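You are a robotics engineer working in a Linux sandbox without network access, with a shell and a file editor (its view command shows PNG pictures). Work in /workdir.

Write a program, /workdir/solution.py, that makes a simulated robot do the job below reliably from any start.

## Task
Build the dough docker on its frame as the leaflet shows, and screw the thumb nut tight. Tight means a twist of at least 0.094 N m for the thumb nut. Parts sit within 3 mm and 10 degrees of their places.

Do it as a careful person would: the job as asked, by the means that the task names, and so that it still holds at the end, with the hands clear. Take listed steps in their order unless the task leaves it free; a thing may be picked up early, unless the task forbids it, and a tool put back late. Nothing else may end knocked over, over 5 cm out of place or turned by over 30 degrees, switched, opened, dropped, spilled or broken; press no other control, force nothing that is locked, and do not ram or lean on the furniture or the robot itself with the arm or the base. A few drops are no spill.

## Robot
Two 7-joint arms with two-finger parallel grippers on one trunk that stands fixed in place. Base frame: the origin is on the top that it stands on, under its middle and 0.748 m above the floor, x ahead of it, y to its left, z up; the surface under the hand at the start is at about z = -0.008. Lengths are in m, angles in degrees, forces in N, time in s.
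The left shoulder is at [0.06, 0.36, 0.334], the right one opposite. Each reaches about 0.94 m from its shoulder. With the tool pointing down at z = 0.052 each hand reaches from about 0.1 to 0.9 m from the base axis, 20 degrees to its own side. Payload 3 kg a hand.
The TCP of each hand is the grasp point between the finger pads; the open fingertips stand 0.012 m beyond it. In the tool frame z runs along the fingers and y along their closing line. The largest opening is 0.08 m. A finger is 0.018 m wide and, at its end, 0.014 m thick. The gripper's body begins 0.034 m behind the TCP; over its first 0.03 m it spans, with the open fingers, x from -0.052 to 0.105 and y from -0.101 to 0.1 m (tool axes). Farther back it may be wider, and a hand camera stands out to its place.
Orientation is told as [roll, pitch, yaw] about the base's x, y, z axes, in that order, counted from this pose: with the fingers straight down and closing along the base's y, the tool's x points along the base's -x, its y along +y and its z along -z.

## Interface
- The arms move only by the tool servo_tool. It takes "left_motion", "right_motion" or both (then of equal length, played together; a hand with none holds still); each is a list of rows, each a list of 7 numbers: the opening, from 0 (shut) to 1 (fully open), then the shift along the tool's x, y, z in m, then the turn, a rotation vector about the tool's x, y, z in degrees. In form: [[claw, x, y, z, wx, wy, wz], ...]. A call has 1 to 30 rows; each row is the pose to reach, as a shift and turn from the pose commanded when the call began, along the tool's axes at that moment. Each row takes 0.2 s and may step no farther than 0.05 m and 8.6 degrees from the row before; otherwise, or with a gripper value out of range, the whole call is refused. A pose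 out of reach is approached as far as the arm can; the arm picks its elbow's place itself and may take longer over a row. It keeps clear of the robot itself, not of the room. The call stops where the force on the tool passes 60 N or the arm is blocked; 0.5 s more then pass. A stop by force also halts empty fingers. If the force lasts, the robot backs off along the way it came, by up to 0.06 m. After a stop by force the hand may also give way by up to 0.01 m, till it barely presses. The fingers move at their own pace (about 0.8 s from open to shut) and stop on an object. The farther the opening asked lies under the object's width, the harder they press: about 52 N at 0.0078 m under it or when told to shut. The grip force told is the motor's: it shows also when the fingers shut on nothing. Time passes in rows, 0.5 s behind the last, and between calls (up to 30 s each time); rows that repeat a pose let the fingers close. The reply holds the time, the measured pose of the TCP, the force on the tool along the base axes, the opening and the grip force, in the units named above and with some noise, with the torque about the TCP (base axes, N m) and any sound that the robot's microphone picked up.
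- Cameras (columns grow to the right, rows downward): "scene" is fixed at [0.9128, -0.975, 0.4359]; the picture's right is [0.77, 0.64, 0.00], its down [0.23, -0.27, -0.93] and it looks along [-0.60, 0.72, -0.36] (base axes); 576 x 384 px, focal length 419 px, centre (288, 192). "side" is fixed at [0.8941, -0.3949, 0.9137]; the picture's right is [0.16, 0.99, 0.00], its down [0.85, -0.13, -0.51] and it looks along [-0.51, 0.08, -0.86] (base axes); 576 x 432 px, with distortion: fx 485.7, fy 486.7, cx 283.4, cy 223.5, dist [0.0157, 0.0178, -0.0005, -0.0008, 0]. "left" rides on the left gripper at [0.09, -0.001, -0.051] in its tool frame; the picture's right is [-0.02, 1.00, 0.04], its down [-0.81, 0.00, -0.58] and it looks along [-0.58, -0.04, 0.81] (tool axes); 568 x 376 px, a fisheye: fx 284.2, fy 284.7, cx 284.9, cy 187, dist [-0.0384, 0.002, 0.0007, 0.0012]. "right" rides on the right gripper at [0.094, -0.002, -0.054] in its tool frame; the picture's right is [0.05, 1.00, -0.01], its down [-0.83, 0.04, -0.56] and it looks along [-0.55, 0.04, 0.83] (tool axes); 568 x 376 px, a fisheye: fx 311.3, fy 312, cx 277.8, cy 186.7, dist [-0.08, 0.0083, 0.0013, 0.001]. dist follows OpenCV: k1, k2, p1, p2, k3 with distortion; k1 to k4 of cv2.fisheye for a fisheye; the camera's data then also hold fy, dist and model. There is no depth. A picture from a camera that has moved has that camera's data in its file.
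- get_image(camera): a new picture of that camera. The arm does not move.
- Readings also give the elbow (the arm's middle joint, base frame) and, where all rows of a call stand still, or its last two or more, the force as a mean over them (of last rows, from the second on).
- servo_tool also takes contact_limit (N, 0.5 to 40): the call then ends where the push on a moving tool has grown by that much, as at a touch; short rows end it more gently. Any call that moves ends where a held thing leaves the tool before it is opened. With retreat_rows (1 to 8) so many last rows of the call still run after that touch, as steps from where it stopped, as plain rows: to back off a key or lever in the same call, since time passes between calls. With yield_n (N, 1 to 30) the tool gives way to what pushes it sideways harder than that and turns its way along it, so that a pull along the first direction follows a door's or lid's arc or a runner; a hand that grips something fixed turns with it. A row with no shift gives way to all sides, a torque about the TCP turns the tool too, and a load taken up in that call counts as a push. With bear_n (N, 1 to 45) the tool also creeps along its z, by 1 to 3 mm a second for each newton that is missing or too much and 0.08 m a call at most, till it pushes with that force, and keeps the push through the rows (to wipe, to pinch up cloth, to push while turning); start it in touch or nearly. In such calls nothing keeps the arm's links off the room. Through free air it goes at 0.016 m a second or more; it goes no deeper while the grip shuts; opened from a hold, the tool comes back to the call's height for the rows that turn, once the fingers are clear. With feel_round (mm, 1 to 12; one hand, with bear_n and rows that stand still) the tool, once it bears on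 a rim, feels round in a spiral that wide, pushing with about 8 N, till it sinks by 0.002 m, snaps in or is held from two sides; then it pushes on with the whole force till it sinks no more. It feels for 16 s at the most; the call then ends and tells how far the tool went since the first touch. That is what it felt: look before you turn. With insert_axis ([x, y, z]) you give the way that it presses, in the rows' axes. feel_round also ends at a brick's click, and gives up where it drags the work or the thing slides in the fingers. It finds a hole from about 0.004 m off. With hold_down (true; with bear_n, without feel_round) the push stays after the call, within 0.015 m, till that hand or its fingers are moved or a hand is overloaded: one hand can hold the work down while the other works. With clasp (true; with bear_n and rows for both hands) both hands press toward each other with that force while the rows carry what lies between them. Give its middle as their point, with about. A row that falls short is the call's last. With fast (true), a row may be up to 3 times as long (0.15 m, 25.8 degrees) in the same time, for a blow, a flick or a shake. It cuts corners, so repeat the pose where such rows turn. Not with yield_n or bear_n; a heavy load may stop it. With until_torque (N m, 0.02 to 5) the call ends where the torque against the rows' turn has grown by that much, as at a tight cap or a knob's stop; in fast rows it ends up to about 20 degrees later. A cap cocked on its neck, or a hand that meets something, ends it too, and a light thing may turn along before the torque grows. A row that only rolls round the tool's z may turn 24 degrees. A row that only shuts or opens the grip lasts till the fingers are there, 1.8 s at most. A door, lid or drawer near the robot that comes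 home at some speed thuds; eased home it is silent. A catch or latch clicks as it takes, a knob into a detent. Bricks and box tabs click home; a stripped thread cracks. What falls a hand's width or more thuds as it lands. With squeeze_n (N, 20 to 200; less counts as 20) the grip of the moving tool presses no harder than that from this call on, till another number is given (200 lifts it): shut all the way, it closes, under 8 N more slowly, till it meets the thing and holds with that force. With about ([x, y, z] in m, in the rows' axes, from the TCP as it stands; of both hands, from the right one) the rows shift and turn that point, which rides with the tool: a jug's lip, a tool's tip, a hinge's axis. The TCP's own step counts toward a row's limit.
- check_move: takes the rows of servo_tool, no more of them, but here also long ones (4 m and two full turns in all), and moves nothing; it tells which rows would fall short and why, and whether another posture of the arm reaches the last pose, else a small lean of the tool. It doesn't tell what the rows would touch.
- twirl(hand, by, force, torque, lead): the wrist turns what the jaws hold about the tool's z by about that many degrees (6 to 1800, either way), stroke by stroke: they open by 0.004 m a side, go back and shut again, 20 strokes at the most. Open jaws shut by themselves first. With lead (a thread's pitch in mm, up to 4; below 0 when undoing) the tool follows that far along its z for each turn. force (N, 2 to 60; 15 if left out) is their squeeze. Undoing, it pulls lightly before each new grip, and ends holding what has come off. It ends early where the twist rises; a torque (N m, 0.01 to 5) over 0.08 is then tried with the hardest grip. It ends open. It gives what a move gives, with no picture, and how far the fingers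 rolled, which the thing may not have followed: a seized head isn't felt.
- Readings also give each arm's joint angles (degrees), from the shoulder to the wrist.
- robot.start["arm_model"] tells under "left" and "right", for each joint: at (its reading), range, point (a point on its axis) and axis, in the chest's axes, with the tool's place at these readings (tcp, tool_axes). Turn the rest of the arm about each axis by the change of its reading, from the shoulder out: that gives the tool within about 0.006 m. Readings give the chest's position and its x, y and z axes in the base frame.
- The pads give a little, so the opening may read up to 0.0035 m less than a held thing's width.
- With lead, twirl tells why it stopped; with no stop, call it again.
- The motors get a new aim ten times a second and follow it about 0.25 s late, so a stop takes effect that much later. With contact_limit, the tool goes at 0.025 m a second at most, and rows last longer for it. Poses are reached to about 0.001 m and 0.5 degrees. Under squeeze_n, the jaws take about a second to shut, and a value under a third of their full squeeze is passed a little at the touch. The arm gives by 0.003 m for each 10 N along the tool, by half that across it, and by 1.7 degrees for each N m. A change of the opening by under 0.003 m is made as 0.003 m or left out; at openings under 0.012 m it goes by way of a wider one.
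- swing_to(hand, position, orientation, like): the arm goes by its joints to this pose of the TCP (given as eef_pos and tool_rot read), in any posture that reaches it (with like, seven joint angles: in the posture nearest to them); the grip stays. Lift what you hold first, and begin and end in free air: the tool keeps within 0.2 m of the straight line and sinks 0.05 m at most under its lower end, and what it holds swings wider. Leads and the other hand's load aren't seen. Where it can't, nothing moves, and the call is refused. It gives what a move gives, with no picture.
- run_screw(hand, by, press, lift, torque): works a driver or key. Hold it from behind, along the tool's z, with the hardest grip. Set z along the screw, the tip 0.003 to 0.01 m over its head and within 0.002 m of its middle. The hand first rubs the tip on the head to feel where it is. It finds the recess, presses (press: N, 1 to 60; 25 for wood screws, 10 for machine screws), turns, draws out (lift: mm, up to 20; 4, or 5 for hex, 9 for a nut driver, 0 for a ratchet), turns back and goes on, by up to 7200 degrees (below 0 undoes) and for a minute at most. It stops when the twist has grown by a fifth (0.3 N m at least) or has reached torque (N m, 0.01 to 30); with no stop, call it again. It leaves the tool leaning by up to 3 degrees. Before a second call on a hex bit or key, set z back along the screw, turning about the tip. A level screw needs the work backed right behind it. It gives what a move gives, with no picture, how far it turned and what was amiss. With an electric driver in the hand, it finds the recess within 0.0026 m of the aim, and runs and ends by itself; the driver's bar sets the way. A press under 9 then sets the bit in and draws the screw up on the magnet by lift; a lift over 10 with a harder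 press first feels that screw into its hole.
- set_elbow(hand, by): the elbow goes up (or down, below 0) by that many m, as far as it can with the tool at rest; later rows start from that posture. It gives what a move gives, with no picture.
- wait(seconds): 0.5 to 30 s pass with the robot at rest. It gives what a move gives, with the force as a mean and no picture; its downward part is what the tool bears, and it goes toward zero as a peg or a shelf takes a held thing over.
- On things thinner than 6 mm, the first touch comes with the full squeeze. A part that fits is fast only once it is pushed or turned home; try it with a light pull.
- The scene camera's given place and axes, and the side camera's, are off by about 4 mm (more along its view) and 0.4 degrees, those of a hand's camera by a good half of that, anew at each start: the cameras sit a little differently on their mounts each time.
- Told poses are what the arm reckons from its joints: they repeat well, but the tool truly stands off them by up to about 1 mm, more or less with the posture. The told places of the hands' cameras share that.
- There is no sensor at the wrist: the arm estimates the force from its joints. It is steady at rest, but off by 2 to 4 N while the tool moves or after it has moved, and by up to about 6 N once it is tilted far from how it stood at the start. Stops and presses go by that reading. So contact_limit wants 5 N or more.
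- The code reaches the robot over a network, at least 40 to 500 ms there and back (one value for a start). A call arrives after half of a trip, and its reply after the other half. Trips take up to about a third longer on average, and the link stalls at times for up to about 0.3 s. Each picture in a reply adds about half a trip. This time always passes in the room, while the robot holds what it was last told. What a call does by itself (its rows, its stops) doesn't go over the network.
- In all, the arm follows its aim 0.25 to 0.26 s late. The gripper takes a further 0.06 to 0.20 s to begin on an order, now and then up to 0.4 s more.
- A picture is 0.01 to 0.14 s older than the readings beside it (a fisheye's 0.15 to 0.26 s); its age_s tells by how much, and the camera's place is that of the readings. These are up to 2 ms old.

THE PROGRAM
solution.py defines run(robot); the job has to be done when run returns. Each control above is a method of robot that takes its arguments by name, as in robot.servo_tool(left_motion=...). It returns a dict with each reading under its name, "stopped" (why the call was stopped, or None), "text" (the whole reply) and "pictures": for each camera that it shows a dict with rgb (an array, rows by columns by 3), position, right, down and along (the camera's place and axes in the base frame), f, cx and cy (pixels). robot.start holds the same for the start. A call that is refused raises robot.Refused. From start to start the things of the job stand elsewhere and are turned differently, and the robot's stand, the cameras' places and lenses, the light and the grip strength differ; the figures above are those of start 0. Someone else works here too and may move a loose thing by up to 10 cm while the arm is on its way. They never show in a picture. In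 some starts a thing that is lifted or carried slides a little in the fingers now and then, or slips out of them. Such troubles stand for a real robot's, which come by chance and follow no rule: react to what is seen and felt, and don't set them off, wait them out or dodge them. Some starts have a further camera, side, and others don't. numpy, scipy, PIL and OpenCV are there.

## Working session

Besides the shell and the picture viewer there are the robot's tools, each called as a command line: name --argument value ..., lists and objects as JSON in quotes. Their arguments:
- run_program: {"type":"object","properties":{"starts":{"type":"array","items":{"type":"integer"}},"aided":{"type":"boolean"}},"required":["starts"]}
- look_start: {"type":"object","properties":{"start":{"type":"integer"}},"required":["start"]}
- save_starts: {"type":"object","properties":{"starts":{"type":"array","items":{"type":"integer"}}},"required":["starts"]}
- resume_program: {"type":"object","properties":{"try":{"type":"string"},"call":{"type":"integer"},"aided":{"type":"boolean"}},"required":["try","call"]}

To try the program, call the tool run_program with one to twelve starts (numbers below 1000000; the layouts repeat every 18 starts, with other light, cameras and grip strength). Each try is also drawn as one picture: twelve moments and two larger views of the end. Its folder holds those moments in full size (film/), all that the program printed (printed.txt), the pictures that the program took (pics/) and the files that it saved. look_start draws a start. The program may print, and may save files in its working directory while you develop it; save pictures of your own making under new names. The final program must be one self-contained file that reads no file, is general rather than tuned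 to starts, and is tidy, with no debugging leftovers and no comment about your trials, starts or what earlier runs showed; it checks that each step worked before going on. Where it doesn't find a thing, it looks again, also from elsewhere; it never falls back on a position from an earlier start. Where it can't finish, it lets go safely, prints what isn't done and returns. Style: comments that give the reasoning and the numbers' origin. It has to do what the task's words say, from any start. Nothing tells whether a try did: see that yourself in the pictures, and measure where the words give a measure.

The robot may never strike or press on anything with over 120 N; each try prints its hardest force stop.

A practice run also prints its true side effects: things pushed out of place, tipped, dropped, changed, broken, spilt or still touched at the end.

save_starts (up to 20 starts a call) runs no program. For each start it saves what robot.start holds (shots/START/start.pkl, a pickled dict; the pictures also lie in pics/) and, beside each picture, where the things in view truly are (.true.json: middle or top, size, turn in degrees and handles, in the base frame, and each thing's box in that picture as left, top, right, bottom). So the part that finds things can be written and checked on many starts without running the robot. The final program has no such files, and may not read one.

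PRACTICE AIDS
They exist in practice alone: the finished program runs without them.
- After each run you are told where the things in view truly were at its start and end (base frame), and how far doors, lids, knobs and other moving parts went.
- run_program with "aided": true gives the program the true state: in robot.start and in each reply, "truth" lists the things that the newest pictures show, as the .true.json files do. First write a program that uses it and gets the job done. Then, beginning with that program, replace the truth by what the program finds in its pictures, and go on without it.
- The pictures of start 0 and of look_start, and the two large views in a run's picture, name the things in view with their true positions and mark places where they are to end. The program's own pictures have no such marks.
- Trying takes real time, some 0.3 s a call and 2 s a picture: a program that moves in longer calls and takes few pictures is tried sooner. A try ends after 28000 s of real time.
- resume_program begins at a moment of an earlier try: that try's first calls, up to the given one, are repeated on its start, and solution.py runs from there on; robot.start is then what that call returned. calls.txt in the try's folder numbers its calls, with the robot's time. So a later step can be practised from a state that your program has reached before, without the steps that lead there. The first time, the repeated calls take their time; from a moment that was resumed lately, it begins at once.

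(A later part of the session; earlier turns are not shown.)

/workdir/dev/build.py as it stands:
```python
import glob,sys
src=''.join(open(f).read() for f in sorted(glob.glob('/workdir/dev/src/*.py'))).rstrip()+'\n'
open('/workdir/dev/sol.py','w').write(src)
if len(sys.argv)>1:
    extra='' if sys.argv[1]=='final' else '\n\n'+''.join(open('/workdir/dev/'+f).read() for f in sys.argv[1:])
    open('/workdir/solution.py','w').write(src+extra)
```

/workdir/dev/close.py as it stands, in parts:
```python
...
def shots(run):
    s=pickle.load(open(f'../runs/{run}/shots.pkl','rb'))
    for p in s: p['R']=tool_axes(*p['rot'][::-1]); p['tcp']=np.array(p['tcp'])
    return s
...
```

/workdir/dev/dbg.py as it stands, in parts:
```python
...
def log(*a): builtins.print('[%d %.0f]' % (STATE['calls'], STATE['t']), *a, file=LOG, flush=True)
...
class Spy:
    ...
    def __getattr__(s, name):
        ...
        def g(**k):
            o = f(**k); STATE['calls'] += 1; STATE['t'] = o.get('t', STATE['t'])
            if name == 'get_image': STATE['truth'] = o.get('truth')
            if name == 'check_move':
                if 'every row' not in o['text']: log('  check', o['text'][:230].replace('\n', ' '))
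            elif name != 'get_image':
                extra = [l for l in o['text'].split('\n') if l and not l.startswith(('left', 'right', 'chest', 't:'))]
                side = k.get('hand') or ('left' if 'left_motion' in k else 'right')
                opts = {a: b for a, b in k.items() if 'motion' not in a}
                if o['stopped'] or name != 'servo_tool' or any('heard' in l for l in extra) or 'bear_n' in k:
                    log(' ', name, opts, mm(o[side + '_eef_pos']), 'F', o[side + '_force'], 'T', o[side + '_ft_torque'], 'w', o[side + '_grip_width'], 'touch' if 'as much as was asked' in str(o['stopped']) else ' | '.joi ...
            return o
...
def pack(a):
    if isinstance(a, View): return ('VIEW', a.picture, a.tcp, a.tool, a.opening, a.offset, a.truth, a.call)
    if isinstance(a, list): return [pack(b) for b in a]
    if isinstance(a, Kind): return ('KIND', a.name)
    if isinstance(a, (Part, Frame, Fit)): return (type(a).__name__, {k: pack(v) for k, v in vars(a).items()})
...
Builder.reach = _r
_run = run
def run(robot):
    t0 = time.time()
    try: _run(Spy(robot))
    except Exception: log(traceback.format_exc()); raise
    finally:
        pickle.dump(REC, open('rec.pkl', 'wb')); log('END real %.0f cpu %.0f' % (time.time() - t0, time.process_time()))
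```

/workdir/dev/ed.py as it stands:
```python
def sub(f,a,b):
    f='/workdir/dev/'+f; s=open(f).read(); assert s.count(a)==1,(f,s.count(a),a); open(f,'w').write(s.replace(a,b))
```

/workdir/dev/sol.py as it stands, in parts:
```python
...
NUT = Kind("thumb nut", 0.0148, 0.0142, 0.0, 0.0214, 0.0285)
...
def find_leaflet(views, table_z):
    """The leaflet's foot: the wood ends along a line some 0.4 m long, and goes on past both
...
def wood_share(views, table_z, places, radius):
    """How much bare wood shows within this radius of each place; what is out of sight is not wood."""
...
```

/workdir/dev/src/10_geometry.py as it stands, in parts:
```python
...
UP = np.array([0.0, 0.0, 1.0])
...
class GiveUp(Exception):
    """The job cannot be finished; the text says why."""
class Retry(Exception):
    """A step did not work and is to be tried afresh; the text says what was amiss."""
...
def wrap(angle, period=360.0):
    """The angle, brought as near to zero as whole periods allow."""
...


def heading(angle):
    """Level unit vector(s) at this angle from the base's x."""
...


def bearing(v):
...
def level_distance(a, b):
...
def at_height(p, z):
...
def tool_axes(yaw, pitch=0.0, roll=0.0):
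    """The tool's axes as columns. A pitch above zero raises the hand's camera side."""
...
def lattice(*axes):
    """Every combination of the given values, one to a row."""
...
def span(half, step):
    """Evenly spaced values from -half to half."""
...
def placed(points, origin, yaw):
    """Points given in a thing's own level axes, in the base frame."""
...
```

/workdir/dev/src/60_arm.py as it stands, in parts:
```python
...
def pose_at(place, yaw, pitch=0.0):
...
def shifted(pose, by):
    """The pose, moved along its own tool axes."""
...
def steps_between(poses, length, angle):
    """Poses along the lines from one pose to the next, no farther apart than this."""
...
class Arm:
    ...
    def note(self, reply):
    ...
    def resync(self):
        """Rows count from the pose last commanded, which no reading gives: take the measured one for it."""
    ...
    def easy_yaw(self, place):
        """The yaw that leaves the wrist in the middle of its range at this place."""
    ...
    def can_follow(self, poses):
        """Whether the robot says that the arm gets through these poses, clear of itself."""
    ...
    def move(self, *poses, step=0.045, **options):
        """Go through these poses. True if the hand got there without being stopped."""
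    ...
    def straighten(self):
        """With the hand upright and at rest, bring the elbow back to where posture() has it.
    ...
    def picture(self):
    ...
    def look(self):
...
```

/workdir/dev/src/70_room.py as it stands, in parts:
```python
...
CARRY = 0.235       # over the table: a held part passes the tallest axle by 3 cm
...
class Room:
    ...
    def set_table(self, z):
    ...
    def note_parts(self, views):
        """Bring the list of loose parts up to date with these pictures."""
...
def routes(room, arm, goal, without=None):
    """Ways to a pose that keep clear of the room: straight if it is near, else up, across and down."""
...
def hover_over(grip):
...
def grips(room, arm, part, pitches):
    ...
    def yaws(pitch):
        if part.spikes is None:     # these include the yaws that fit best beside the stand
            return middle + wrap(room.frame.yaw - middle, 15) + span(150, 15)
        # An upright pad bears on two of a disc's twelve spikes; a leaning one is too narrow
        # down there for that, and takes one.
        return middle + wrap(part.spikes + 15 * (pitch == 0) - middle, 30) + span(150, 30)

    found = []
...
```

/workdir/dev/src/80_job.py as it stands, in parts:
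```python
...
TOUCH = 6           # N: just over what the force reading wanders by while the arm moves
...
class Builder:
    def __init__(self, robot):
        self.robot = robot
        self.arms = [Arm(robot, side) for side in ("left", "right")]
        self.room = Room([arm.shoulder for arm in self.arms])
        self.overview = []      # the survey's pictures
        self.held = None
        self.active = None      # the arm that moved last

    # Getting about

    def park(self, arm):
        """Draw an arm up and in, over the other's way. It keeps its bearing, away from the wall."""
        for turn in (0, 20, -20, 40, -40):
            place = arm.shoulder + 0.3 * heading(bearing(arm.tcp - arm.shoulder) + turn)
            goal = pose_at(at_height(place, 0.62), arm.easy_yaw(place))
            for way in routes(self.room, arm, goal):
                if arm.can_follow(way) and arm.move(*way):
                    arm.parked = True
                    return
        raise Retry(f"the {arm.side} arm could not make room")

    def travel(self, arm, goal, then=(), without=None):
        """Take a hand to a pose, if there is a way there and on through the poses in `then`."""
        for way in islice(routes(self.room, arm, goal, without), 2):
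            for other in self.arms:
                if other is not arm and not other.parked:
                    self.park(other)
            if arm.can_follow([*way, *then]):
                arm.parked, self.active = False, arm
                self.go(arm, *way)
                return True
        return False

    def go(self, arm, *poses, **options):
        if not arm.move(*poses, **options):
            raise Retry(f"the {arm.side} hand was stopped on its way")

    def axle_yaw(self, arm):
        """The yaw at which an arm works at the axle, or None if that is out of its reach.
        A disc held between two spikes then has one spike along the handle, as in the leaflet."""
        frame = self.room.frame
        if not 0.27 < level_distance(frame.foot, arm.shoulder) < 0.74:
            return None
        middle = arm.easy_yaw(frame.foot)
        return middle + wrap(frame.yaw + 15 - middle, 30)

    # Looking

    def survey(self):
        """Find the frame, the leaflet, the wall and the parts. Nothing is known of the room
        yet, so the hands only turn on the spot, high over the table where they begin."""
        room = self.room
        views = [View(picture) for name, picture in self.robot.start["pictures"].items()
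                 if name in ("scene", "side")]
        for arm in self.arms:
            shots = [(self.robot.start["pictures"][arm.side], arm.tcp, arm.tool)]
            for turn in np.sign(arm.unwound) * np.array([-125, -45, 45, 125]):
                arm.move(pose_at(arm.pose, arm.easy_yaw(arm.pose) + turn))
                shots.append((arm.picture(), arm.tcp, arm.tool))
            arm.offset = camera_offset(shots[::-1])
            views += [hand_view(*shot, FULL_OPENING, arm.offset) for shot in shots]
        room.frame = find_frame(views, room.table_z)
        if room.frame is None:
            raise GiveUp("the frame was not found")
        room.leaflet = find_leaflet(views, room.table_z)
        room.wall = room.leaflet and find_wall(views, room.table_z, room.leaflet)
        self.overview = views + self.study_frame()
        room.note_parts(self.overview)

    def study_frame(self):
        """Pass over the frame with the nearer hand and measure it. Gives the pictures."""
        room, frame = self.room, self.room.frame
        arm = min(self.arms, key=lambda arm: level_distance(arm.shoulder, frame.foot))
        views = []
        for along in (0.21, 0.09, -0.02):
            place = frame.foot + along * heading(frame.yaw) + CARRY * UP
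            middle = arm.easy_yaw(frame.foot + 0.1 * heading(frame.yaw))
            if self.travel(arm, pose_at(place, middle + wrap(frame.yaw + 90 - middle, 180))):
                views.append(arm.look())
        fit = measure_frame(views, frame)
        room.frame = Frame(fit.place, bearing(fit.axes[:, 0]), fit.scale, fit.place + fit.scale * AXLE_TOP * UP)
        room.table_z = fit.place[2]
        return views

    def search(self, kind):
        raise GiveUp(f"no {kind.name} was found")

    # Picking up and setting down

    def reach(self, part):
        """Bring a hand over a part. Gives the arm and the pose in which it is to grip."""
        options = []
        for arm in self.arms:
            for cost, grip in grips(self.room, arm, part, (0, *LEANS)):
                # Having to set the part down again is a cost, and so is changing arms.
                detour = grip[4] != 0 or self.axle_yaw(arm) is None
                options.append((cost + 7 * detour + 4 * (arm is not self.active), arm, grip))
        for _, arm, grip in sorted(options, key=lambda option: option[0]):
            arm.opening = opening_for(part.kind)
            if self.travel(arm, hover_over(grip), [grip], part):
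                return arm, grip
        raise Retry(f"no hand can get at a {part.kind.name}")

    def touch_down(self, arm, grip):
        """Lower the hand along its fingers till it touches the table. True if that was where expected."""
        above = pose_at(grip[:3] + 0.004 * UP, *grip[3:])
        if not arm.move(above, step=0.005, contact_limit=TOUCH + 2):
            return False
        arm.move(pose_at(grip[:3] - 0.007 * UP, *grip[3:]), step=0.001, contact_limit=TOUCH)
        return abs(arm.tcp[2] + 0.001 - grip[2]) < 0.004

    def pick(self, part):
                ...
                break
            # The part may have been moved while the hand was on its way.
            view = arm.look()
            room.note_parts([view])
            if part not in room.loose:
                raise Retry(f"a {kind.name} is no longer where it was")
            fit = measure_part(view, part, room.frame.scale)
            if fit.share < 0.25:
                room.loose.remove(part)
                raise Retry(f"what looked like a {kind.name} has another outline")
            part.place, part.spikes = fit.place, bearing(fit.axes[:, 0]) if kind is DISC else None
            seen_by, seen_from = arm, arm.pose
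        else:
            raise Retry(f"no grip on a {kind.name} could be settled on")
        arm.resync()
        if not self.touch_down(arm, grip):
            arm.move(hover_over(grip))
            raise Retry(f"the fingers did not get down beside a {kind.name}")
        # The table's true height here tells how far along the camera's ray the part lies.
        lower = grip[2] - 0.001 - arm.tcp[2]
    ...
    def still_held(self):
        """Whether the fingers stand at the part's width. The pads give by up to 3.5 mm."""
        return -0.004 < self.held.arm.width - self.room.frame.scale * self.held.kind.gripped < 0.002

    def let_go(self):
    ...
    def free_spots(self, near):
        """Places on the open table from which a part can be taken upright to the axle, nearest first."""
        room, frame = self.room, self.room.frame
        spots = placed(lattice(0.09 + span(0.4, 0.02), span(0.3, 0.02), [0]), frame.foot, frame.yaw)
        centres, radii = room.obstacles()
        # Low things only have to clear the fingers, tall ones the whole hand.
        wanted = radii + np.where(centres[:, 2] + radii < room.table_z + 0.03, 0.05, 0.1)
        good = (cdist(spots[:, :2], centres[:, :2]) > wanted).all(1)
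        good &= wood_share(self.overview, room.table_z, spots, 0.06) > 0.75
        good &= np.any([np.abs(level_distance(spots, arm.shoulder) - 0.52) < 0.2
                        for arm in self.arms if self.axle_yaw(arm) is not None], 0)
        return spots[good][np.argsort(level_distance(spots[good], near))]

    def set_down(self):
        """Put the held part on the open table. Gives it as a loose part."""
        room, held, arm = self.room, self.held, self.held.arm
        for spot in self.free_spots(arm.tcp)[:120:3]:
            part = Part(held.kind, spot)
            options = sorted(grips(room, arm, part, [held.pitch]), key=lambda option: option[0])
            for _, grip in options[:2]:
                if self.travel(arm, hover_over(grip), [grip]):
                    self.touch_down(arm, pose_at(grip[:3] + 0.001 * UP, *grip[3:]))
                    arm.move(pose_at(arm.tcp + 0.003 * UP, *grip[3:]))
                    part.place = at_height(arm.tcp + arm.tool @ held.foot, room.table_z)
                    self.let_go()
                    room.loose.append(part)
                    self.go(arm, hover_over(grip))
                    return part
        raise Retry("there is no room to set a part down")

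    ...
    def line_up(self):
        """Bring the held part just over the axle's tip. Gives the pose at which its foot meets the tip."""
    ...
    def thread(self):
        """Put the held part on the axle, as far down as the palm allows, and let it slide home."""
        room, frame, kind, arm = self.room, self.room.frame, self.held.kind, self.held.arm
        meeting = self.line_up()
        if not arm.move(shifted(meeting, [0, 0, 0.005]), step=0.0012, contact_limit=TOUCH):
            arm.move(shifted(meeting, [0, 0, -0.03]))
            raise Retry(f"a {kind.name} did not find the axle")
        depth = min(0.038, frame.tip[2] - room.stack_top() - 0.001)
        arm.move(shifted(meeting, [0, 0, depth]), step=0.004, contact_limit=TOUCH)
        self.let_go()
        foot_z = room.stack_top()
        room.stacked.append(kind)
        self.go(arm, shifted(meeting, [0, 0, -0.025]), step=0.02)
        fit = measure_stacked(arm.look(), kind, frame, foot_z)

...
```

```bash
cd /workdir/dev; python3 - <<'E'
from ed import sub
sub('src/70_room.py','''        # An upright pad bears on two of a disc's twelve spikes; a leaning one is too narrow
        # down there for that, and takes one.
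        return middle + wrap(part.spikes + 15 * (pitch == 0) - middle, 30) + span(150, 30)
''','''        # A pad holds a disc firmly by two of its twelve spikes. For shifting it one spike will
        # do, and a pad that leans far is too narrow down there for two.
        phases = (15,) if pitch == 0 else (0, 15) if abs(pitch) < 20 else (0,)
        return np.hstack([middle + wrap(part.spikes + phase - middle, 30) + span(150, 30) for phase in phases])
''')
f='src/80_job.py'
sub(f,'''        self.active = None      # the arm that moved last
''','''        self.active = None      # the arm that moved last
        self.knocks = 0
''')
sub(f,'''    def park(self, arm):
        """Draw an arm up and in, over the other's way. It keeps its bearing, away from the wall."""
        for turn in (0, 20, -20, 40, -40):
            place = arm.shoulder + 0.3 * heading(bearing(arm.tcp - arm.shoulder) + turn)
            goal = pose_at(at_height(place, 0.62), arm.easy_yaw(place))
            for way in routes(self.room, arm, goal):
                if arm.can_follow(way) and arm.move(*way):
                    arm.parked = True
                    return
        raise Retry(f"the {arm.side} arm could not make room")
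''','''    def go(self, arm, *poses, **options):
        """A move through free air."""
        if arm.move(*poses, **options):
            return
        if self.held and not self.still_held():
            raise Retry(f"a {self.held.kind.name} slipped out of the fingers")
        self.knocks += arm.stopped is not None
        if self.knocks > 2:
            raise GiveUp("the arms keep meeting something that the cameras do not show")
        raise Retry(f"the {arm.side} hand did not get through")

    def follow(self, arm, way):
        """Go along a route, in stretches short enough to keep the elbow in its place."""
        if len(way) > 1:
            steps = steps_between([arm.pose, *way[:-1]], 0.044, 7.9)
            for stretch in np.array_split(steps, -(-len(steps) // 12)):
                self.go(arm, *stretch)
                if abs(arm.pose[4]) < 1 and arm.pose[2] > self.room.table_z + CARRY - 0.01:
                    arm.straighten()
        self.go(arm, way[-1])

    def park(self, arm):
        """Draw an arm up and in, over the other's way. It keeps its bearing, away from the wall."""
        for turn in (0, 20, -20, 40, -40):
            place = arm.shoulder + 0.3 * heading(bearing(arm.tcp - arm.shoulder) + turn)
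            for way in routes(self.room, arm, pose_at(at_height(place, 0.62), arm.easy_yaw(place))):
                if arm.can_follow(way):
                    self.follow(arm, way)
                    arm.parked = True
                    return
        raise Retry(f"the {arm.side} arm could not make room")
''')
sub(f,'''                self.go(arm, *way)
                return True
        return False

    def go(self, arm, *poses, **options):
        if not arm.move(*poses, **options):
            raise Retry(f"the {arm.side} hand was stopped on its way")
''','''                self.follow(arm, way)
                return True
        return False
''')
sub(f,'''            for turn in np.sign(arm.unwound) * np.array([-125, -45, 45, 125]):
                arm.move(pose_at(arm.pose, arm.easy_yaw(arm.pose) + turn))
                shots.append((arm.picture(), arm.tcp, arm.tool))
''','''            # A hand that begins far out may be near a wall; the way in along its own arm is free.
            reach = min(level_distance(arm.tcp, arm.shoulder), 0.38)
            place = at_height(arm.shoulder + reach * heading(bearing(arm.tcp - arm.shoulder)), arm.tcp[2])
            arm.move(pose_at(place, arm.pose[3]))
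            for turn in np.sign(arm.unwound) * np.array([-120, -40, 40, 120]):
                arm.move(pose_at(place, arm.easy_yaw(place) + turn))
                arm.straighten()
                shots.append((arm.picture(), arm.tcp, arm.tool))
''')
sub(f,'''        room.leaflet = find_leaflet(views, room.table_z)
''','''        self.arms.sort(key=lambda arm: level_distance(arm.shoulder, room.frame.foot))
        room.leaflet = find_leaflet(views, room.table_z)
''')
sub(f,'''        arm = min(self.arms, key=lambda arm: level_distance(arm.shoulder, frame.foot))
        views = []
''','''        arm = self.arms[0]
        views = []
''')
sub(f,'''    def search(self, kind):
        raise GiveUp(f"no {kind.name} was found")
''','''    def search(self, kind):
        """Look over the table, from where the hand is outward, till a part of this kind shows."""
        room, frame = self.room, self.room.frame
        spots = placed(lattice(0.09 + span(0.5, 0.25), span(0.5, 0.25), [0]), frame.foot, frame.yaw)
        spots = spots[wood_share(self.overview, room.table_z, spots, 0.1) > 0.2]
        spots = spots[np.argsort(level_distance(spots, self.active.tcp))]
        # Each round looks from another side, since the stand may hide a part.
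        for turn in (0, 110, -110):
            for spot in [at_height(self.active.tcp, room.table_z), *spots]:
                for arm in self.arms:
                    yaw = arm.easy_yaw(spot) + turn
                    if self.travel(arm, pose_at(spot + (CARRY + 0.03) * UP - 0.08 * heading(yaw), yaw)):
                        room.note_parts([arm.look()])
                        break
                if any(part.kind is kind for part in room.loose):
                    return
        raise GiveUp(f"no {kind.name} was found")
''')
sub(f,'''                # Having to set the part down again is a cost, and so is changing arms.
                detour = grip[4] != 0 or self.axle_yaw(arm) is None
                options.append((cost + 7 * detour + 4 * (arm is not self.active), arm, grip))
''','''                # It costs to set the part down again, to change arms and to use the far one.
                detour = grip[4] != 0 or self.axle_yaw(arm) is None
                cost += 7 * detour + 6 * (arm is not self.active) + 4 * (arm is not self.arms[0])
                options.append((cost, arm, grip))
''')
sub(f,'''        above = pose_at(grip[:3] + 0.004 * UP, *grip[3:])
        if not arm.move(above, step=0.005, contact_limit=TOUCH + 2):
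            return False
        arm.move(pose_at(grip[:3] - 0.007 * UP, *grip[3:]), step=0.001, contact_limit=TOUCH)
        return abs(arm.tcp[2] + 0.001 - grip[2]) < 0.004
''','''        above = pose_at(grip[:3] + 0.004 * UP, *grip[3:])
        if arm.move(above, step=0.005, contact_limit=TOUCH + 2):
            arm.move(pose_at(grip[:3] - 0.01 * UP, *grip[3:]), step=0.001, contact_limit=TOUCH)
        return abs(arm.tcp[2] + 0.001 - grip[2]) < 0.006
''')
sub(f,'''        room.loose.remove(part)
        self.go(arm, hover_over(grip), step=0.02)
''','''        room.loose.remove(part)
        room.set_table(place[2])
        self.go(arm, hover_over(grip), step=0.02)
''')
sub(f,'''        return -0.004 < self.held.arm.width - self.room.frame.scale * self.held.kind.gripped < 0.002
''','''        kind, scale = self.held.kind, self.room.frame.scale
        return scale * kind.gripped - 0.004 < self.held.arm.width < 2 * scale * kind.radius + 0.002
''')
sub(f,'''0.05, 0.1)
''','''0.05, 0.125)
''')
sub(f,'''        good &= np.any([np.abs(level_distance(spots, arm.shoulder) - 0.52) < 0.2
                        for arm in self.arms if self.axle_yaw(arm) is not None], 0)
''','''        good &= np.abs(level_distance(spots, self.arms[0].shoulder) - 0.52) < 0.19
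''')
sub(f,'''                if self.travel(arm, hover_over(grip), [grip]):
                    self.touch_down(arm, pose_at(grip[:3] + 0.001 * UP, *grip[3:]))
                    arm.move(pose_at(arm.tcp + 0.003 * UP, *grip[3:]))
                    part.place = at_height(arm.tcp + arm.tool @ held.foot, room.table_z)
                    self.let_go()
                    room.loose.append(part)
                    self.go(arm, hover_over(grip))
                    return part
''','''                if not self.travel(arm, hover_over(grip), [grip]):
                    continue
                if self.touch_down(arm, pose_at(grip[:3] + 0.001 * UP, *grip[3:])):
                    arm.move(pose_at(arm.tcp + 0.001 * UP, *grip[3:]))
                    part.place = at_height(arm.tcp + arm.tool @ held.foot, room.table_z)
                    self.let_go()
                    room.loose.append(part)
                self.go(arm, hover_over(grip))
                if self.held is None:
                    return part
                break
''')
sub(f,'''        self.line_up()
        raise GiveUp("nut next")
''','''        arm = self.held.arm
        meeting = self.line_up()
        arm.move(shifted(meeting, [0, 0, 0.008]), step=0.001, contact_limit=TOUCH)
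        arm.look()
        for _ in range(3):
            reply = arm.note(self.robot.twirl(hand=arm.side, by=1800, force=20, torque=0.13, lead=1.25))
            arm.resync()
            arm.look()
            if reply["stopped"]:
                break
        self.let_go()
        self.room.stacked.append(NUT)
        self.go(arm, pose_at(arm.tcp + 0.06 * UP, arm.pose[3]))
        arm.look()
''')
sub('dbg.py','''_run = run
''','''_add = Builder.add
def _a(s, kind):
    log('ADD', len(s.room.stacked), kind.name)
    st = dict(vars(s)); st.pop('robot'); st['overview'] = [pack(v) for v in s.overview]
    rs = [a.robot for a in s.arms]
    for a in s.arms: a.robot = None
    STATES[STATE['calls']] = dumps(st)
    for a, r in zip(s.arms, rs): a.robot = r
    return _add(s, kind)
Builder.add = _a
STATES = {}
import io
class P(pickle.Pickler):
    def persistent_id(s, o):
        if isinstance(o, Kind): return ('K', o.name)
        if isinstance(o, type) and o.__name__ in ('Arm', 'Room', 'Part', 'Frame', 'Hold', 'Fit'): return ('C', o.__name__)
        if isinstance(o, list) and o and isinstance(o[0], tuple) and o[0][0:1] == ('VIEW',): STATES['overview'] = o; return ('O', '')
def dumps(o):
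    b = io.BytesIO(); P(b).dump(o); return b.getvalue()
_run = run
''')
sub('dbg.py','''pickle.dump(REC, open('rec.pkl', 'wb'));''','''pickle.dump(REC, open('rec.pkl', 'wb')); pickle.dump(STATES, open('states.pkl', 'wb')); log('worst elbow', STATE.get('elbow'));''')
sub('dbg.py','''                if o['stopped'] or name != 'servo_tool' or''','''                sh = np.array([.06, .36 * (1 if side == 'left' else -1), .334]); e = abs((np.array(o[side + '_elbow']) - sh) @ heading(bearing(np.array(o[side + '_eef_pos']) - .207 * tool_axes(*o[side + '_tool_rot'][::-1])[:, 2] - sh) + 90))
                STATE['elbow'] = max(STATE.get('elbow', (0,)), (round(float(e), 3), STATE['calls']))
                if e > .08: log('  ELBOW', side, round(e, 3), o[side + '_joint angles'])
                if name == 'swing_to' and not o['stopped']: log('  swing')
                elif o['stopped'] or name != 'servo_tool' or''')
E
python3 build.py dbg.py; cat /workdir/runs/011_start10/calls.txt | head -20 | cut -c1-150
```

```text
1 3.4 s servo_tool
2 3.5 s get_image
3 6.4 s servo_tool
4 6.6 s get_image
5 9.9 s servo_tool
6 10.0 s get_image
7 13.2 s servo_tool
8 13.3 s get_image
9 17.6 s servo_tool
10 17.8 s get_image
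11 20.7 s servo_tool
12 20.8 s get_image
13 24.1 s servo_tool
14 24.2 s get_image
15 27.1 s servo_tool
16 27.3 s get_image
17 34.2 s check_move
18 39.0 s servo_tool
19 39.1 s check_move
20 42.0 s servo_tool
```

run_program --starts '[9]' --aided true

```text
start 9: the program ran to its end; ended at 992 s after 482 calls; force stops 0; side effects: none; picture: runs/013_start9/film.png
truly, at the start (base frame, m): end bush middle [0.575, -0.257, -0.005], turned -153.0 degrees; spiked disc middle [0.284, -0.108, -0.004], turned -93.0 degrees; spacer middle [0.696, -0.343, -0.004], turned 91.0 degrees; spiked disc middle [0.189, 0.024, -0.004], turned 55.0 degrees; spacer middle [0.649, -0.41, -0.004], turned 37.0 degrees; spiked disc middle [0.402, -0.112, -0.004], turned -105.0 degrees; spacer middle [0.418, -0.296, -0.004], turned 48.0 degrees; spiked disc middle [0.409, 0.031, -0.004], turned 70.0 degrees; spacer middle [0.495, -0.097, -0.004], turned 50.0 degrees; spiked disc middle [0.691, -0.56, -0.004], turned -148.0 degrees; spacer middle [0.564, -0.143, -0.004], turned 77.0 degrees; spiked disc middle [0.285, -0.284, -0.004], turned -151.0 degrees; end bush middle [0.651, -0.343, -0.005], turned -26.0 degrees; thumb nut middle [0.457, -0.408, 0.001], turned -63.0 degrees; leaflet middle [0.738, -0.058, 0.129], turned -47.0 degrees; docker frame middle [0.5, -0.294, 0.084], turned -49.0 degrees
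truly, at the end (base frame, m): end bush middle [0.437, -0.221, 0.028], turned -164.0 degrees; spiked disc middle [0.438, -0.221, 0.078], turned -109.0 degrees; spacer middle [0.439, -0.22, 0.109], turned 105.0 degrees; spiked disc middle [0.439, -0.22, 0.119], turned 41.0 degrees; spiked disc middle [0.438, -0.22, 0.037], turned 160.0 degrees; spacer middle [0.439, -0.219, 0.129], turned 102.0 degrees; spiked disc middle [0.438, -0.22, 0.099], turned 71.0 degrees; spacer middle [0.438, -0.22, 0.047], turned 61.0 degrees; spiked disc middle [0.439, -0.219, 0.14], turned -49.0 degrees; spacer middle [0.438, -0.22, 0.068], turned 73.0 degrees; spiked disc middle [0.438, -0.22, 0.058], turned -139.0 degrees; end bush middle [0.439, -0.219, 0.149], turned -12.0 degrees; thumb nut middle [0.44, -0.219, 0.166], turned 86.0 degrees; docker frame middle [0.501, -0.294, 0.084], turned -50.0 degrees; leaflet middle [0.738, -0.058, 0.129], turned -47.0 degrees
Trying again: what looked like a spiked disc has another outline.
Trying again: the fingers did not close on a spacer as they should.
Trying again: what looked like a spiked disc has another outline.
Trying again: a spacer did not find the axle.
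Trying again: a spiked disc did not find the axle.
```

```bash
cd /workdir; grep -v "touch$\|swing$" runs/013_start9/log.txt | cut -c1-210 | grep -v "^\S* \S* reach\|\] part.*share 0.[5-9]" | head -120; grep twirl runs/013_start9/log.txt
```

```text
[7 15]   ELBOW left 0.117 [71.0, -36.7, -33.2, 145.7, -20.8, 67.7, -66.9]
[9 18]   ELBOW left 0.185 [87.6, -45.6, -46.3, 144.7, -32.5, 73.3, -137.0]
[13 27]   ELBOW right 0.081 [-30.3, -48.1, 15.9, 154.6, 12.1, 72.9, 63.6]
[18 35]   ELBOW right 0.092 [9.5, -48.8, -18.0, 154.5, -13.8, 73.3, -72.0]
[19 36]   ELBOW right 0.152 [22.9, -53.1, -28.5, 153.9, -22.9, 76.7, -62.9]
[21 40]   ELBOW right 0.235 [41.2, -63.5, -40.5, 152.5, -36.0, 85.2, -129.5]
[22 42]   ELBOW right 0.144 [21.4, -52.4, -27.4, 153.9, -21.9, 76.2, -143.9]
[30 61]   ELBOW right 0.12 [38.7, -31.7, -42.8, 146.9, -24.7, 59.8, -87.3]
[40 72] frame [ 438.3 -221.2   -9.9] k 0.961 share 0.50 true-fit [-1.  -0.7  1.3] k 0.998 dyaw -0.2 tilt 0
[40 72]   new spiked disc [ 432. -884.] err 415
[40 72]   parts [2, 7, 5, 1]
[40 72] ADD 0 end bush
[44 90]   new spiked disc [ 413.2 -129.2] err 21
[80 156] tip [ 437.  -221.8  159.7] k 0.961 share 0.44 true-fit [ 0.3 -0.1  7.3] k 0.998 dyaw -0.0 tilt 0
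[80 156] held [ 409.9 -201.9  191.3] k 0.977 share 0.65 end bush true-fit [ 0.1 -0.1  0.7] tilt 0 exp [ 0.1 -0.  13.3] got [ 0.5 -0.5 13.3] rot [-0.3 -0.1  0. ]
[84 167]   servo_tool {} [ 436.7 -221.4  135. ] F [2.1, -0.3, 0.3] T [-0.02, 0.23, 0.2] w 0.0352 heard: thud
[86 168] stacked [ 438.7 -221.7   23.2] k 0.961 share 0.57 end bush true-fit [-1.7 -0.3  0.8] tilt 0 dz 0.5 yaw -0.0
[86 168] ADD 1 spiked disc
[90 175] part [ 406.4 -123.6   -9.8] k 0.973 share 0.18 spiked disc true-fit [-4.4 11.6  0.8] tilt 0 dyaw -6.4
[90 175] PRINT Trying again: what looked like a spiked disc has another outline.
[108 203] tip [ 437.8 -221.1  158.6] k 0.961 share 0.44 true-fit [-0.5 -0.8  8.4] k 0.998 dyaw -0.0 tilt 0
[108 203] held [ 465.4 -242.1  192. ] k 0.970 share 0.48 spiked disc true-fit [ 0.6  0.1 -0. ] tilt 0 dyaw -0.9 exp [ 0.  -0.  13.3] got [ 0.2  0.  13.3] rot [ 0.2 -0.5  0.5]
[114 216] stacked [ 438.2 -222.1   33.5] k 0.961 share 0.80 spiked disc true-fit [-0.2  1.1 -1.5] tilt 1 dyaw -0.0 dz 2.9 yaw -0.2
[114 216] ADD 2 spacer
[117 222]   ELBOW right 0.164 [112.8, -37.6, -111.0, 170.0, 35.9, -28.6, -84.5]
[118 222]   new spiked disc [406.    8.6] err 23
[118 222]   new spacer [ 634.  -409.4] err 15
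[120 225]   ELBOW right 0.163 [112.9, -37.6, -110.8, 170.1, 36.0, -28.7, -84.3]
[121 229]   ELBOW right 0.114 [143.6, -37.4, -146.1, 164.7, 0.3, -33.2, -52.9]
[122 230]   ELBOW right 0.12 [141.8, -38.2, -144.0, 164.7, 2.9, -33.2, -55.6]
[123 232]   ELBOW right 0.121 [139.9, -37.7, -143.7, 165.7, 1.8, -32.6, -55.7]
[124 234]   ELBOW right 0.122 [139.6, -37.8, -143.6, 165.7, 1.6, -32.7, -55.7]
[125 236]   ELBOW right 0.122 [139.6, -37.8, -143.6, 165.7, 1.6, -32.7, -55.7]
[126 238]   ELBOW right 0.111 [123.7, -25.5, -129.6, 172.5, -0.9, -24.8, -51.7]
[126 238] PRINT Trying again: the fingers did not close on a spacer as they should.
[141 268]   ELBOW right 0.118 [-23.1, -28.1, 50.0, 155.2, 29.4, 47.7, -53.5]
[142 270]   ELBOW right 0.106 [-24.2, -24.3, 52.2, 156.4, 28.8, 42.9, -52.6]
[145 272] tip [ 437.9 -221.3  161.2] k 0.961 share 0.43 true-fit [ 0.4 -0.5  5.8] k 0.998 dyaw -0.0 tilt 1
[145 272] held [ 467.2 -240.7  190.5] k 0.965 share 0.67 spacer true-fit [ 0.8 -0.3 -0.5] tilt 0 exp [-0.2 -0.  13.2] got [-0.3  0.2 13.2] rot [-0.4 -0.3  0. ]
[150 284]   ELBOW right 0.088 [-31.2, -19.4, 54.1, 153.4, 24.3, 40.8, -53.9]
[151 284] stacked [ 438.6 -221.7   41.3] k 0.961 share 0.53 spacer true-fit [-0.6 -0.3  1.7] tilt 1 dz 0.7 yaw 0.0
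[151 284] ADD 3 spiked disc
[153 287]   ELBOW right 0.146 [-14.6, -44.9, 40.5, 168.3, 34.4, 54.1, -61.5]
[154 289]   ELBOW right 0.269 [-36.4, -66.4, 61.9, 165.3, 57.3, 73.8, -79.1]
[155 291]   ELBOW right 0.281 [-51.3, -55.4, 102.7, 164.1, 73.0, 55.4, -77.4]
[158 294]   ELBOW right 0.278 [-46.7, -54.1, 102.3, 167.2, 74.1, 54.0, -78.8]
[159 297]   ELBOW right 0.275 [-61.2, -51.4, 119.7, 164.3, 85.3, 44.3, -85.7]
[160 300]   ELBOW right 0.278 [-62.3, -52.0, 121.2, 163.7, 86.6, 44.1, -86.5]
[161 301]   ELBOW right 0.277 [-62.0, -51.9, 120.9, 163.9, 86.4, 44.0, -86.8]
[162 304]   ELBOW right 0.277 [-62.2, -51.9, 121.0, 163.9, 86.5, 44.0, -87.0]
[163 305]   ELBOW right 0.258 [-48.1, -47.9, 101.8, 167.7, 70.1, 48.1, -77.3]
[165 309]   ELBOW right 0.18 [-61.2, -42.4, 54.8, 160.6, 41.9, 55.3, -98.5]
[166 310]   ELBOW right 0.201 [-64.9, -45.8, 58.3, 160.1, 45.9, 58.1, -101.0]
[167 312]   ELBOW right 0.2 [-100.7, -36.4, 111.5, 157.1, 51.6, 30.4, -94.3]
[168 315]   ELBOW right 0.202 [-117.5, -40.1, 129.7, 153.9, 63.6, 23.0, -103.6]
[169 318]   ELBOW right 0.202 [-118.7, -40.8, 131.1, 153.2, 64.7, 22.6, -104.3]
[170 319]   ELBOW right 0.204 [-118.1, -40.9, 130.9, 153.4, 64.6, 22.4, -103.8]
[171 321]   ELBOW right 0.204 [-118.1, -40.9, 130.9, 153.4, 64.6, 22.4, -103.8]
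[172 322]   ELBOW right 0.199 [-100.6, -36.0, 111.6, 157.4, 50.8, 29.7, -93.3]
[174 324]   ELBOW right 0.129 [-114.7, -20.7, 117.1, 160.7, 63.0, 20.2, -114.0]
[177 327]   ELBOW right 0.142 [-112.2, -23.0, 115.2, 160.1, 65.5, 22.4, -100.0]
[178 331]   ELBOW right 0.183 [-126.8, -34.7, 132.9, 153.2, 86.2, 24.8, -115.3]
[179 333]   ELBOW right 0.187 [-127.4, -35.8, 133.7, 152.6, 87.9, 25.1, -116.5]
[180 334]   ELBOW right 0.185 [-127.4, -35.5, 133.7, 152.9, 88.9, 24.9, -117.6]
[181 337]   ELBOW right 0.186 [-127.3, -35.5, 133.6, 152.9, 88.9, 25.0, -117.5]
[182 339]   ELBOW right 0.138 [-112.8, -22.4, 115.5, 160.2, 66.0, 22.3, -100.8]
[184 342]   ELBOW right 0.214 [-58.7, -43.1, 74.5, 145.9, 50.0, 59.6, -76.2]
[189 348] tip [ 438.6 -221.7  159.4] k 0.961 share 0.38 true-fit [-0.3 -1.2  7.6] k 0.998 dyaw -0.0 tilt 1
[189 348] held [ 409.6 -202.6  193.2] k 0.966 share 0.51 spiked disc true-fit [ 0.4 -0.4 -0.2] tilt 1 dyaw -0.7 exp [-0.1 -0.  13.4] got [-0.2 -0.5 13.4] rot [-0.2  0.6  0.5]
[195 361] stacked [ 439.5 -222.7   52.2] k 0.961 share 0.50 spiked disc true-fit [-0.5  0.7  0.8] tilt 0 dyaw -0.4 dz 1.7 yaw 0.1
[195 361] ADD 4 spacer
[212 388] tip [ 438.8 -222.1  159.8] k 0.961 share 0.49 true-fit [-0.5 -0.8  7.2] k 0.998 dyaw -0.0 tilt 0
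[212 388] held [ 409.7 -203.1  191.2] k 0.965 share 0.76 spacer true-fit [ 0.3  0.1 -0.2] tilt 0 exp [-0.4  0.  13.4] got [-0.  -0.4 13.4] rot [ 0.3 -1.   0. ]
[218 400] stacked [ 439.  -222.1   63.1] k 0.961 share 0.50 spacer true-fit [ 0.   0.1 -0.1] tilt 0 dz 2.3 yaw -0.0
[218 400] ADD 5 spiked disc
[221 406]   ELBOW right 0.203 [-4.7, -48.0, 56.4, 162.3, 46.3, 59.2, -44.0]
[222 408]   ELBOW right 0.134 [-51.7, -21.0, 114.8, 161.7, 64.8, 20.8, -55.0]
[225 411]   ELBOW right 0.125 [-53.7, -20.0, 117.4, 160.9, 61.8, 19.8, -67.4]
[226 414]   ELBOW right 0.168 [-69.3, -32.2, 136.2, 153.6, 85.1, 22.0, -85.5]
[227 417]   ELBOW right 0.172 [-69.8, -33.4, 137.1, 153.0, 86.7, 22.3, -86.6]
[228 418]   ELBOW right 0.171 [-69.7, -33.2, 136.9, 153.1, 86.4, 22.3, -86.4]
[229 420]   ELBOW right 0.171 [-69.7, -33.2, 136.9, 153.1, 86.4, 22.3, -86.4]
[230 422]   ELBOW right 0.125 [-53.7, -19.9, 117.1, 160.8, 61.9, 20.4, -68.0]
[232 426]   ELBOW right 0.134 [-27.4, -30.4, 54.2, 154.8, 32.8, 49.2, -56.4]
[233 427]   ELBOW right 0.124 [-24.9, -28.9, 51.7, 155.0, 30.6, 48.2, -54.8]
[234 428]   ELBOW right 0.114 [-26.1, -25.5, 54.0, 156.1, 30.3, 43.8, -54.0]
[237 430] tip [ 439.3 -221.3  158.5] k 0.961 share 0.44 true-fit [-1.  -1.6  8.5] k 0.998 dyaw -0.0 tilt 0
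[237 430] held [ 467.5 -242.7  191.9] k 0.968 share 0.42 spiked disc true-fit [0.5 0.7 0.1] tilt 0 dyaw -0.8 exp [ 0.1 -0.  13.2] got [ 1.  -0.1 13.2] rot [0.1 0.3 0.6]
[242 442]   ELBOW right 0.091 [-33.7, -19.4, 56.8, 153.1, 25.3, 40.6, -54.4]
[243 442] stacked [ 439.2 -222.2   71.9] k 0.961 share 0.55 spiked disc true-fit [-0.2  0.2  1.1] tilt 1 dyaw -0.2 dz 1.1 yaw 1.0
[243 442] ADD 6 spacer
[248 452]   new spiked disc [ 692.  -560.4] err 1
[248 452] part [ 642.7 -408.9   -9.2] k 0.946 share 0.33 spacer true-fit [ 6.3 -1.1  0.2] tilt 0
[263 476] tip [ 439.4 -221.6  160.1] k 0.961 share 0.48 true-fit [-1.1 -1.3  6.9] k 0.998 dyaw -0.0 tilt 1
[263 476] held [ 413.1 -198.5  190. ] k 0.958 share 0.73 spacer true-fit [-0.1  0.5 -0. ] tilt 0 exp [-0.7  0.  13.1] got [-5.7 -0.7 13.1] rot [-0.2 -0.6  0. ]
[269 489] stacked [ 439.2 -222.5   85.7] k 0.961 share 0.76 spacer true-fit [-0.2  1.5 -1.7] tilt 1 dz 5.1 yaw 0.0
[269 489] ADD 7 spiked disc
[274 496] part [407.8  17.1  -9.8] k 0.941 share 0.14 spiked disc true-fit [ 1.2 13.9  0.8] tilt 0 dyaw 13.2
[274 496] PRINT Trying again: what looked like a spiked disc has another outline.
[290 521] tip [ 440.4 -220.5  159.5] k 0.961 share 0.53 true-fit [ 0.2 -1.3  7.5] k 0.998 dyaw -0.0 tilt 1
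[290 521] held [ 468.9 -240.4  193.1] k 0.971 share 0.44 spiked disc true-fit [ 0.1  0.4 -0.1] tilt 0 dyaw -0.3 exp [-0.3 -0.  13.2] got [-0.  -0.3 13.2] rot [ 0.3 -0.1  0.2]
[296 534] stacked [ 439.6 -221.6   94.2] k 0.961 share 0.61 spiked disc true-fit [-0.6  0.6 -1.2] tilt 1 dyaw -0.7 dz 3.7 yaw 0.5
[296 534] ADD 8 spacer
[300 540]   gone spacer [ 648.  -410.4]
[313 562] tip [ 440.6 -220.3  160. ] k 0.961 share 0.52 true-fit [-0.  -1.5  7. ] k 0.998 dyaw -0.0 tilt 1
[313 562] held [ 411.4 -200.7  190.1] k 0.966 share 0.66 spacer true-fit [ 0.6  0.7 -0.1] tilt 0 exp [-0.2 -0.  13.4] got [ 0.5 -0.2 13.4] rot [-0.3 -0.6 -0. ]
[316 568] PRINT Trying again: a spacer did not find the axle.
[321 571] tip [ 440.2 -220.3  159.8] k 0.961 share 0.54 true-fit [ 0.4 -1.5  7.2] k 0.998 dyaw -0.0 tilt 1
[321 571] held [ 469.7 -240.2  191.5] k 0.967 share 0.72 spacer true-fit [0.3 0.2 0.5] tilt 0 exp [-0.2 -0.  13.4] got [ 0.4 -0.5 13.4] rot [-0.2 -0.7  0. ]
[327 583] stacked [ 439.7 -221.3  105.2] k 0.961 share 0.56 spacer true-fit [ 0.3  0.3 -1.2] tilt 1 dz 4.6 yaw 0.0
[327 583] ADD 9 spiked disc
[343 614]   ELBOW right 0.115 [-23.0, -27.4, 49.8, 154.8, 28.7, 47.3, -53.0]
[344 615]   ELBOW right 0.105 [-24.0, -24.1, 51.7, 156.0, 28.2, 42.9, -52.3]
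[347 617] tip [ 439.7 -220.9  160.7] k 0.961 share 0.45 true-fit [ 0.9 -0.9  6.3] k 0.998 dyaw -0.0 tilt 1
[347 617] held [ 469.  -240.9  192. ] k 0.967 share 0.48 spiked disc true-fit [-0.  -0.1 -0. ] tilt 0 dyaw -0.6 exp [ 0.1  0.  13.4] got [ 0.5 -0.1 13.4] rot [-0.4 -0.1  0.3]
[352 630]   ELBOW right 0.086 [-31.1, -19.0, 54.0, 153.2, 23.8, 40.6, -53.4]
[353 630] stacked [ 439.7 -221.9  116.3] k 0.961 share 0.67 spiked disc true-fit [ 0.3  1.9 -2.3] tilt 1 dyaw -0.6 dz 5.9 yaw 0.4
[353 630] ADD 10 spacer
[355 634]   ELBOW right 0.108 [-28.8, -32.0, 38.8, 161.4, 26.4, 47.7, -69.4]
[356 636]   ELBOW right 0.162 [-41.5, -38.8, 52.1, 160.2, 38.0, 52.9, -78.2]
[474 897]   twirl {'hand': 'right', 'by': 1800, 'force': 20, 'torque': 0.13, 'lead': 1.25} [ 437.9 -218.1  174.5] F [-0.3, -1.5, 2.0] T [0.13, -0.25, 0.05] w 0.0456 fingers rolled: 1040.0 | strokes: 7
[476 961]   twirl {'hand': 'right', 'by': 1800, 'force': 20, 'torque': 0.13, 'lead': 1.25} [ 437.4 -219.3  169.5] F [0.2, 0.2, 0.4] T [-0.06, -0.09, 0.08] w 0.0448 fingers rolled: 900.0 | strokes: 6
[478 988]   twirl {'hand': 'right', 'by': 1800, 'force': 20, 'torque': 0.13, 'lead': 1.25} [ 437.6 -218.1  169. ] F [0.3, -0.7, 2.0] T [-0.08, -0.08, 0.06] w 0.0448 fingers rolled: 91.0 | strokes: 3 | stopped: the twist at the wrist rose to the torque asked for
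```

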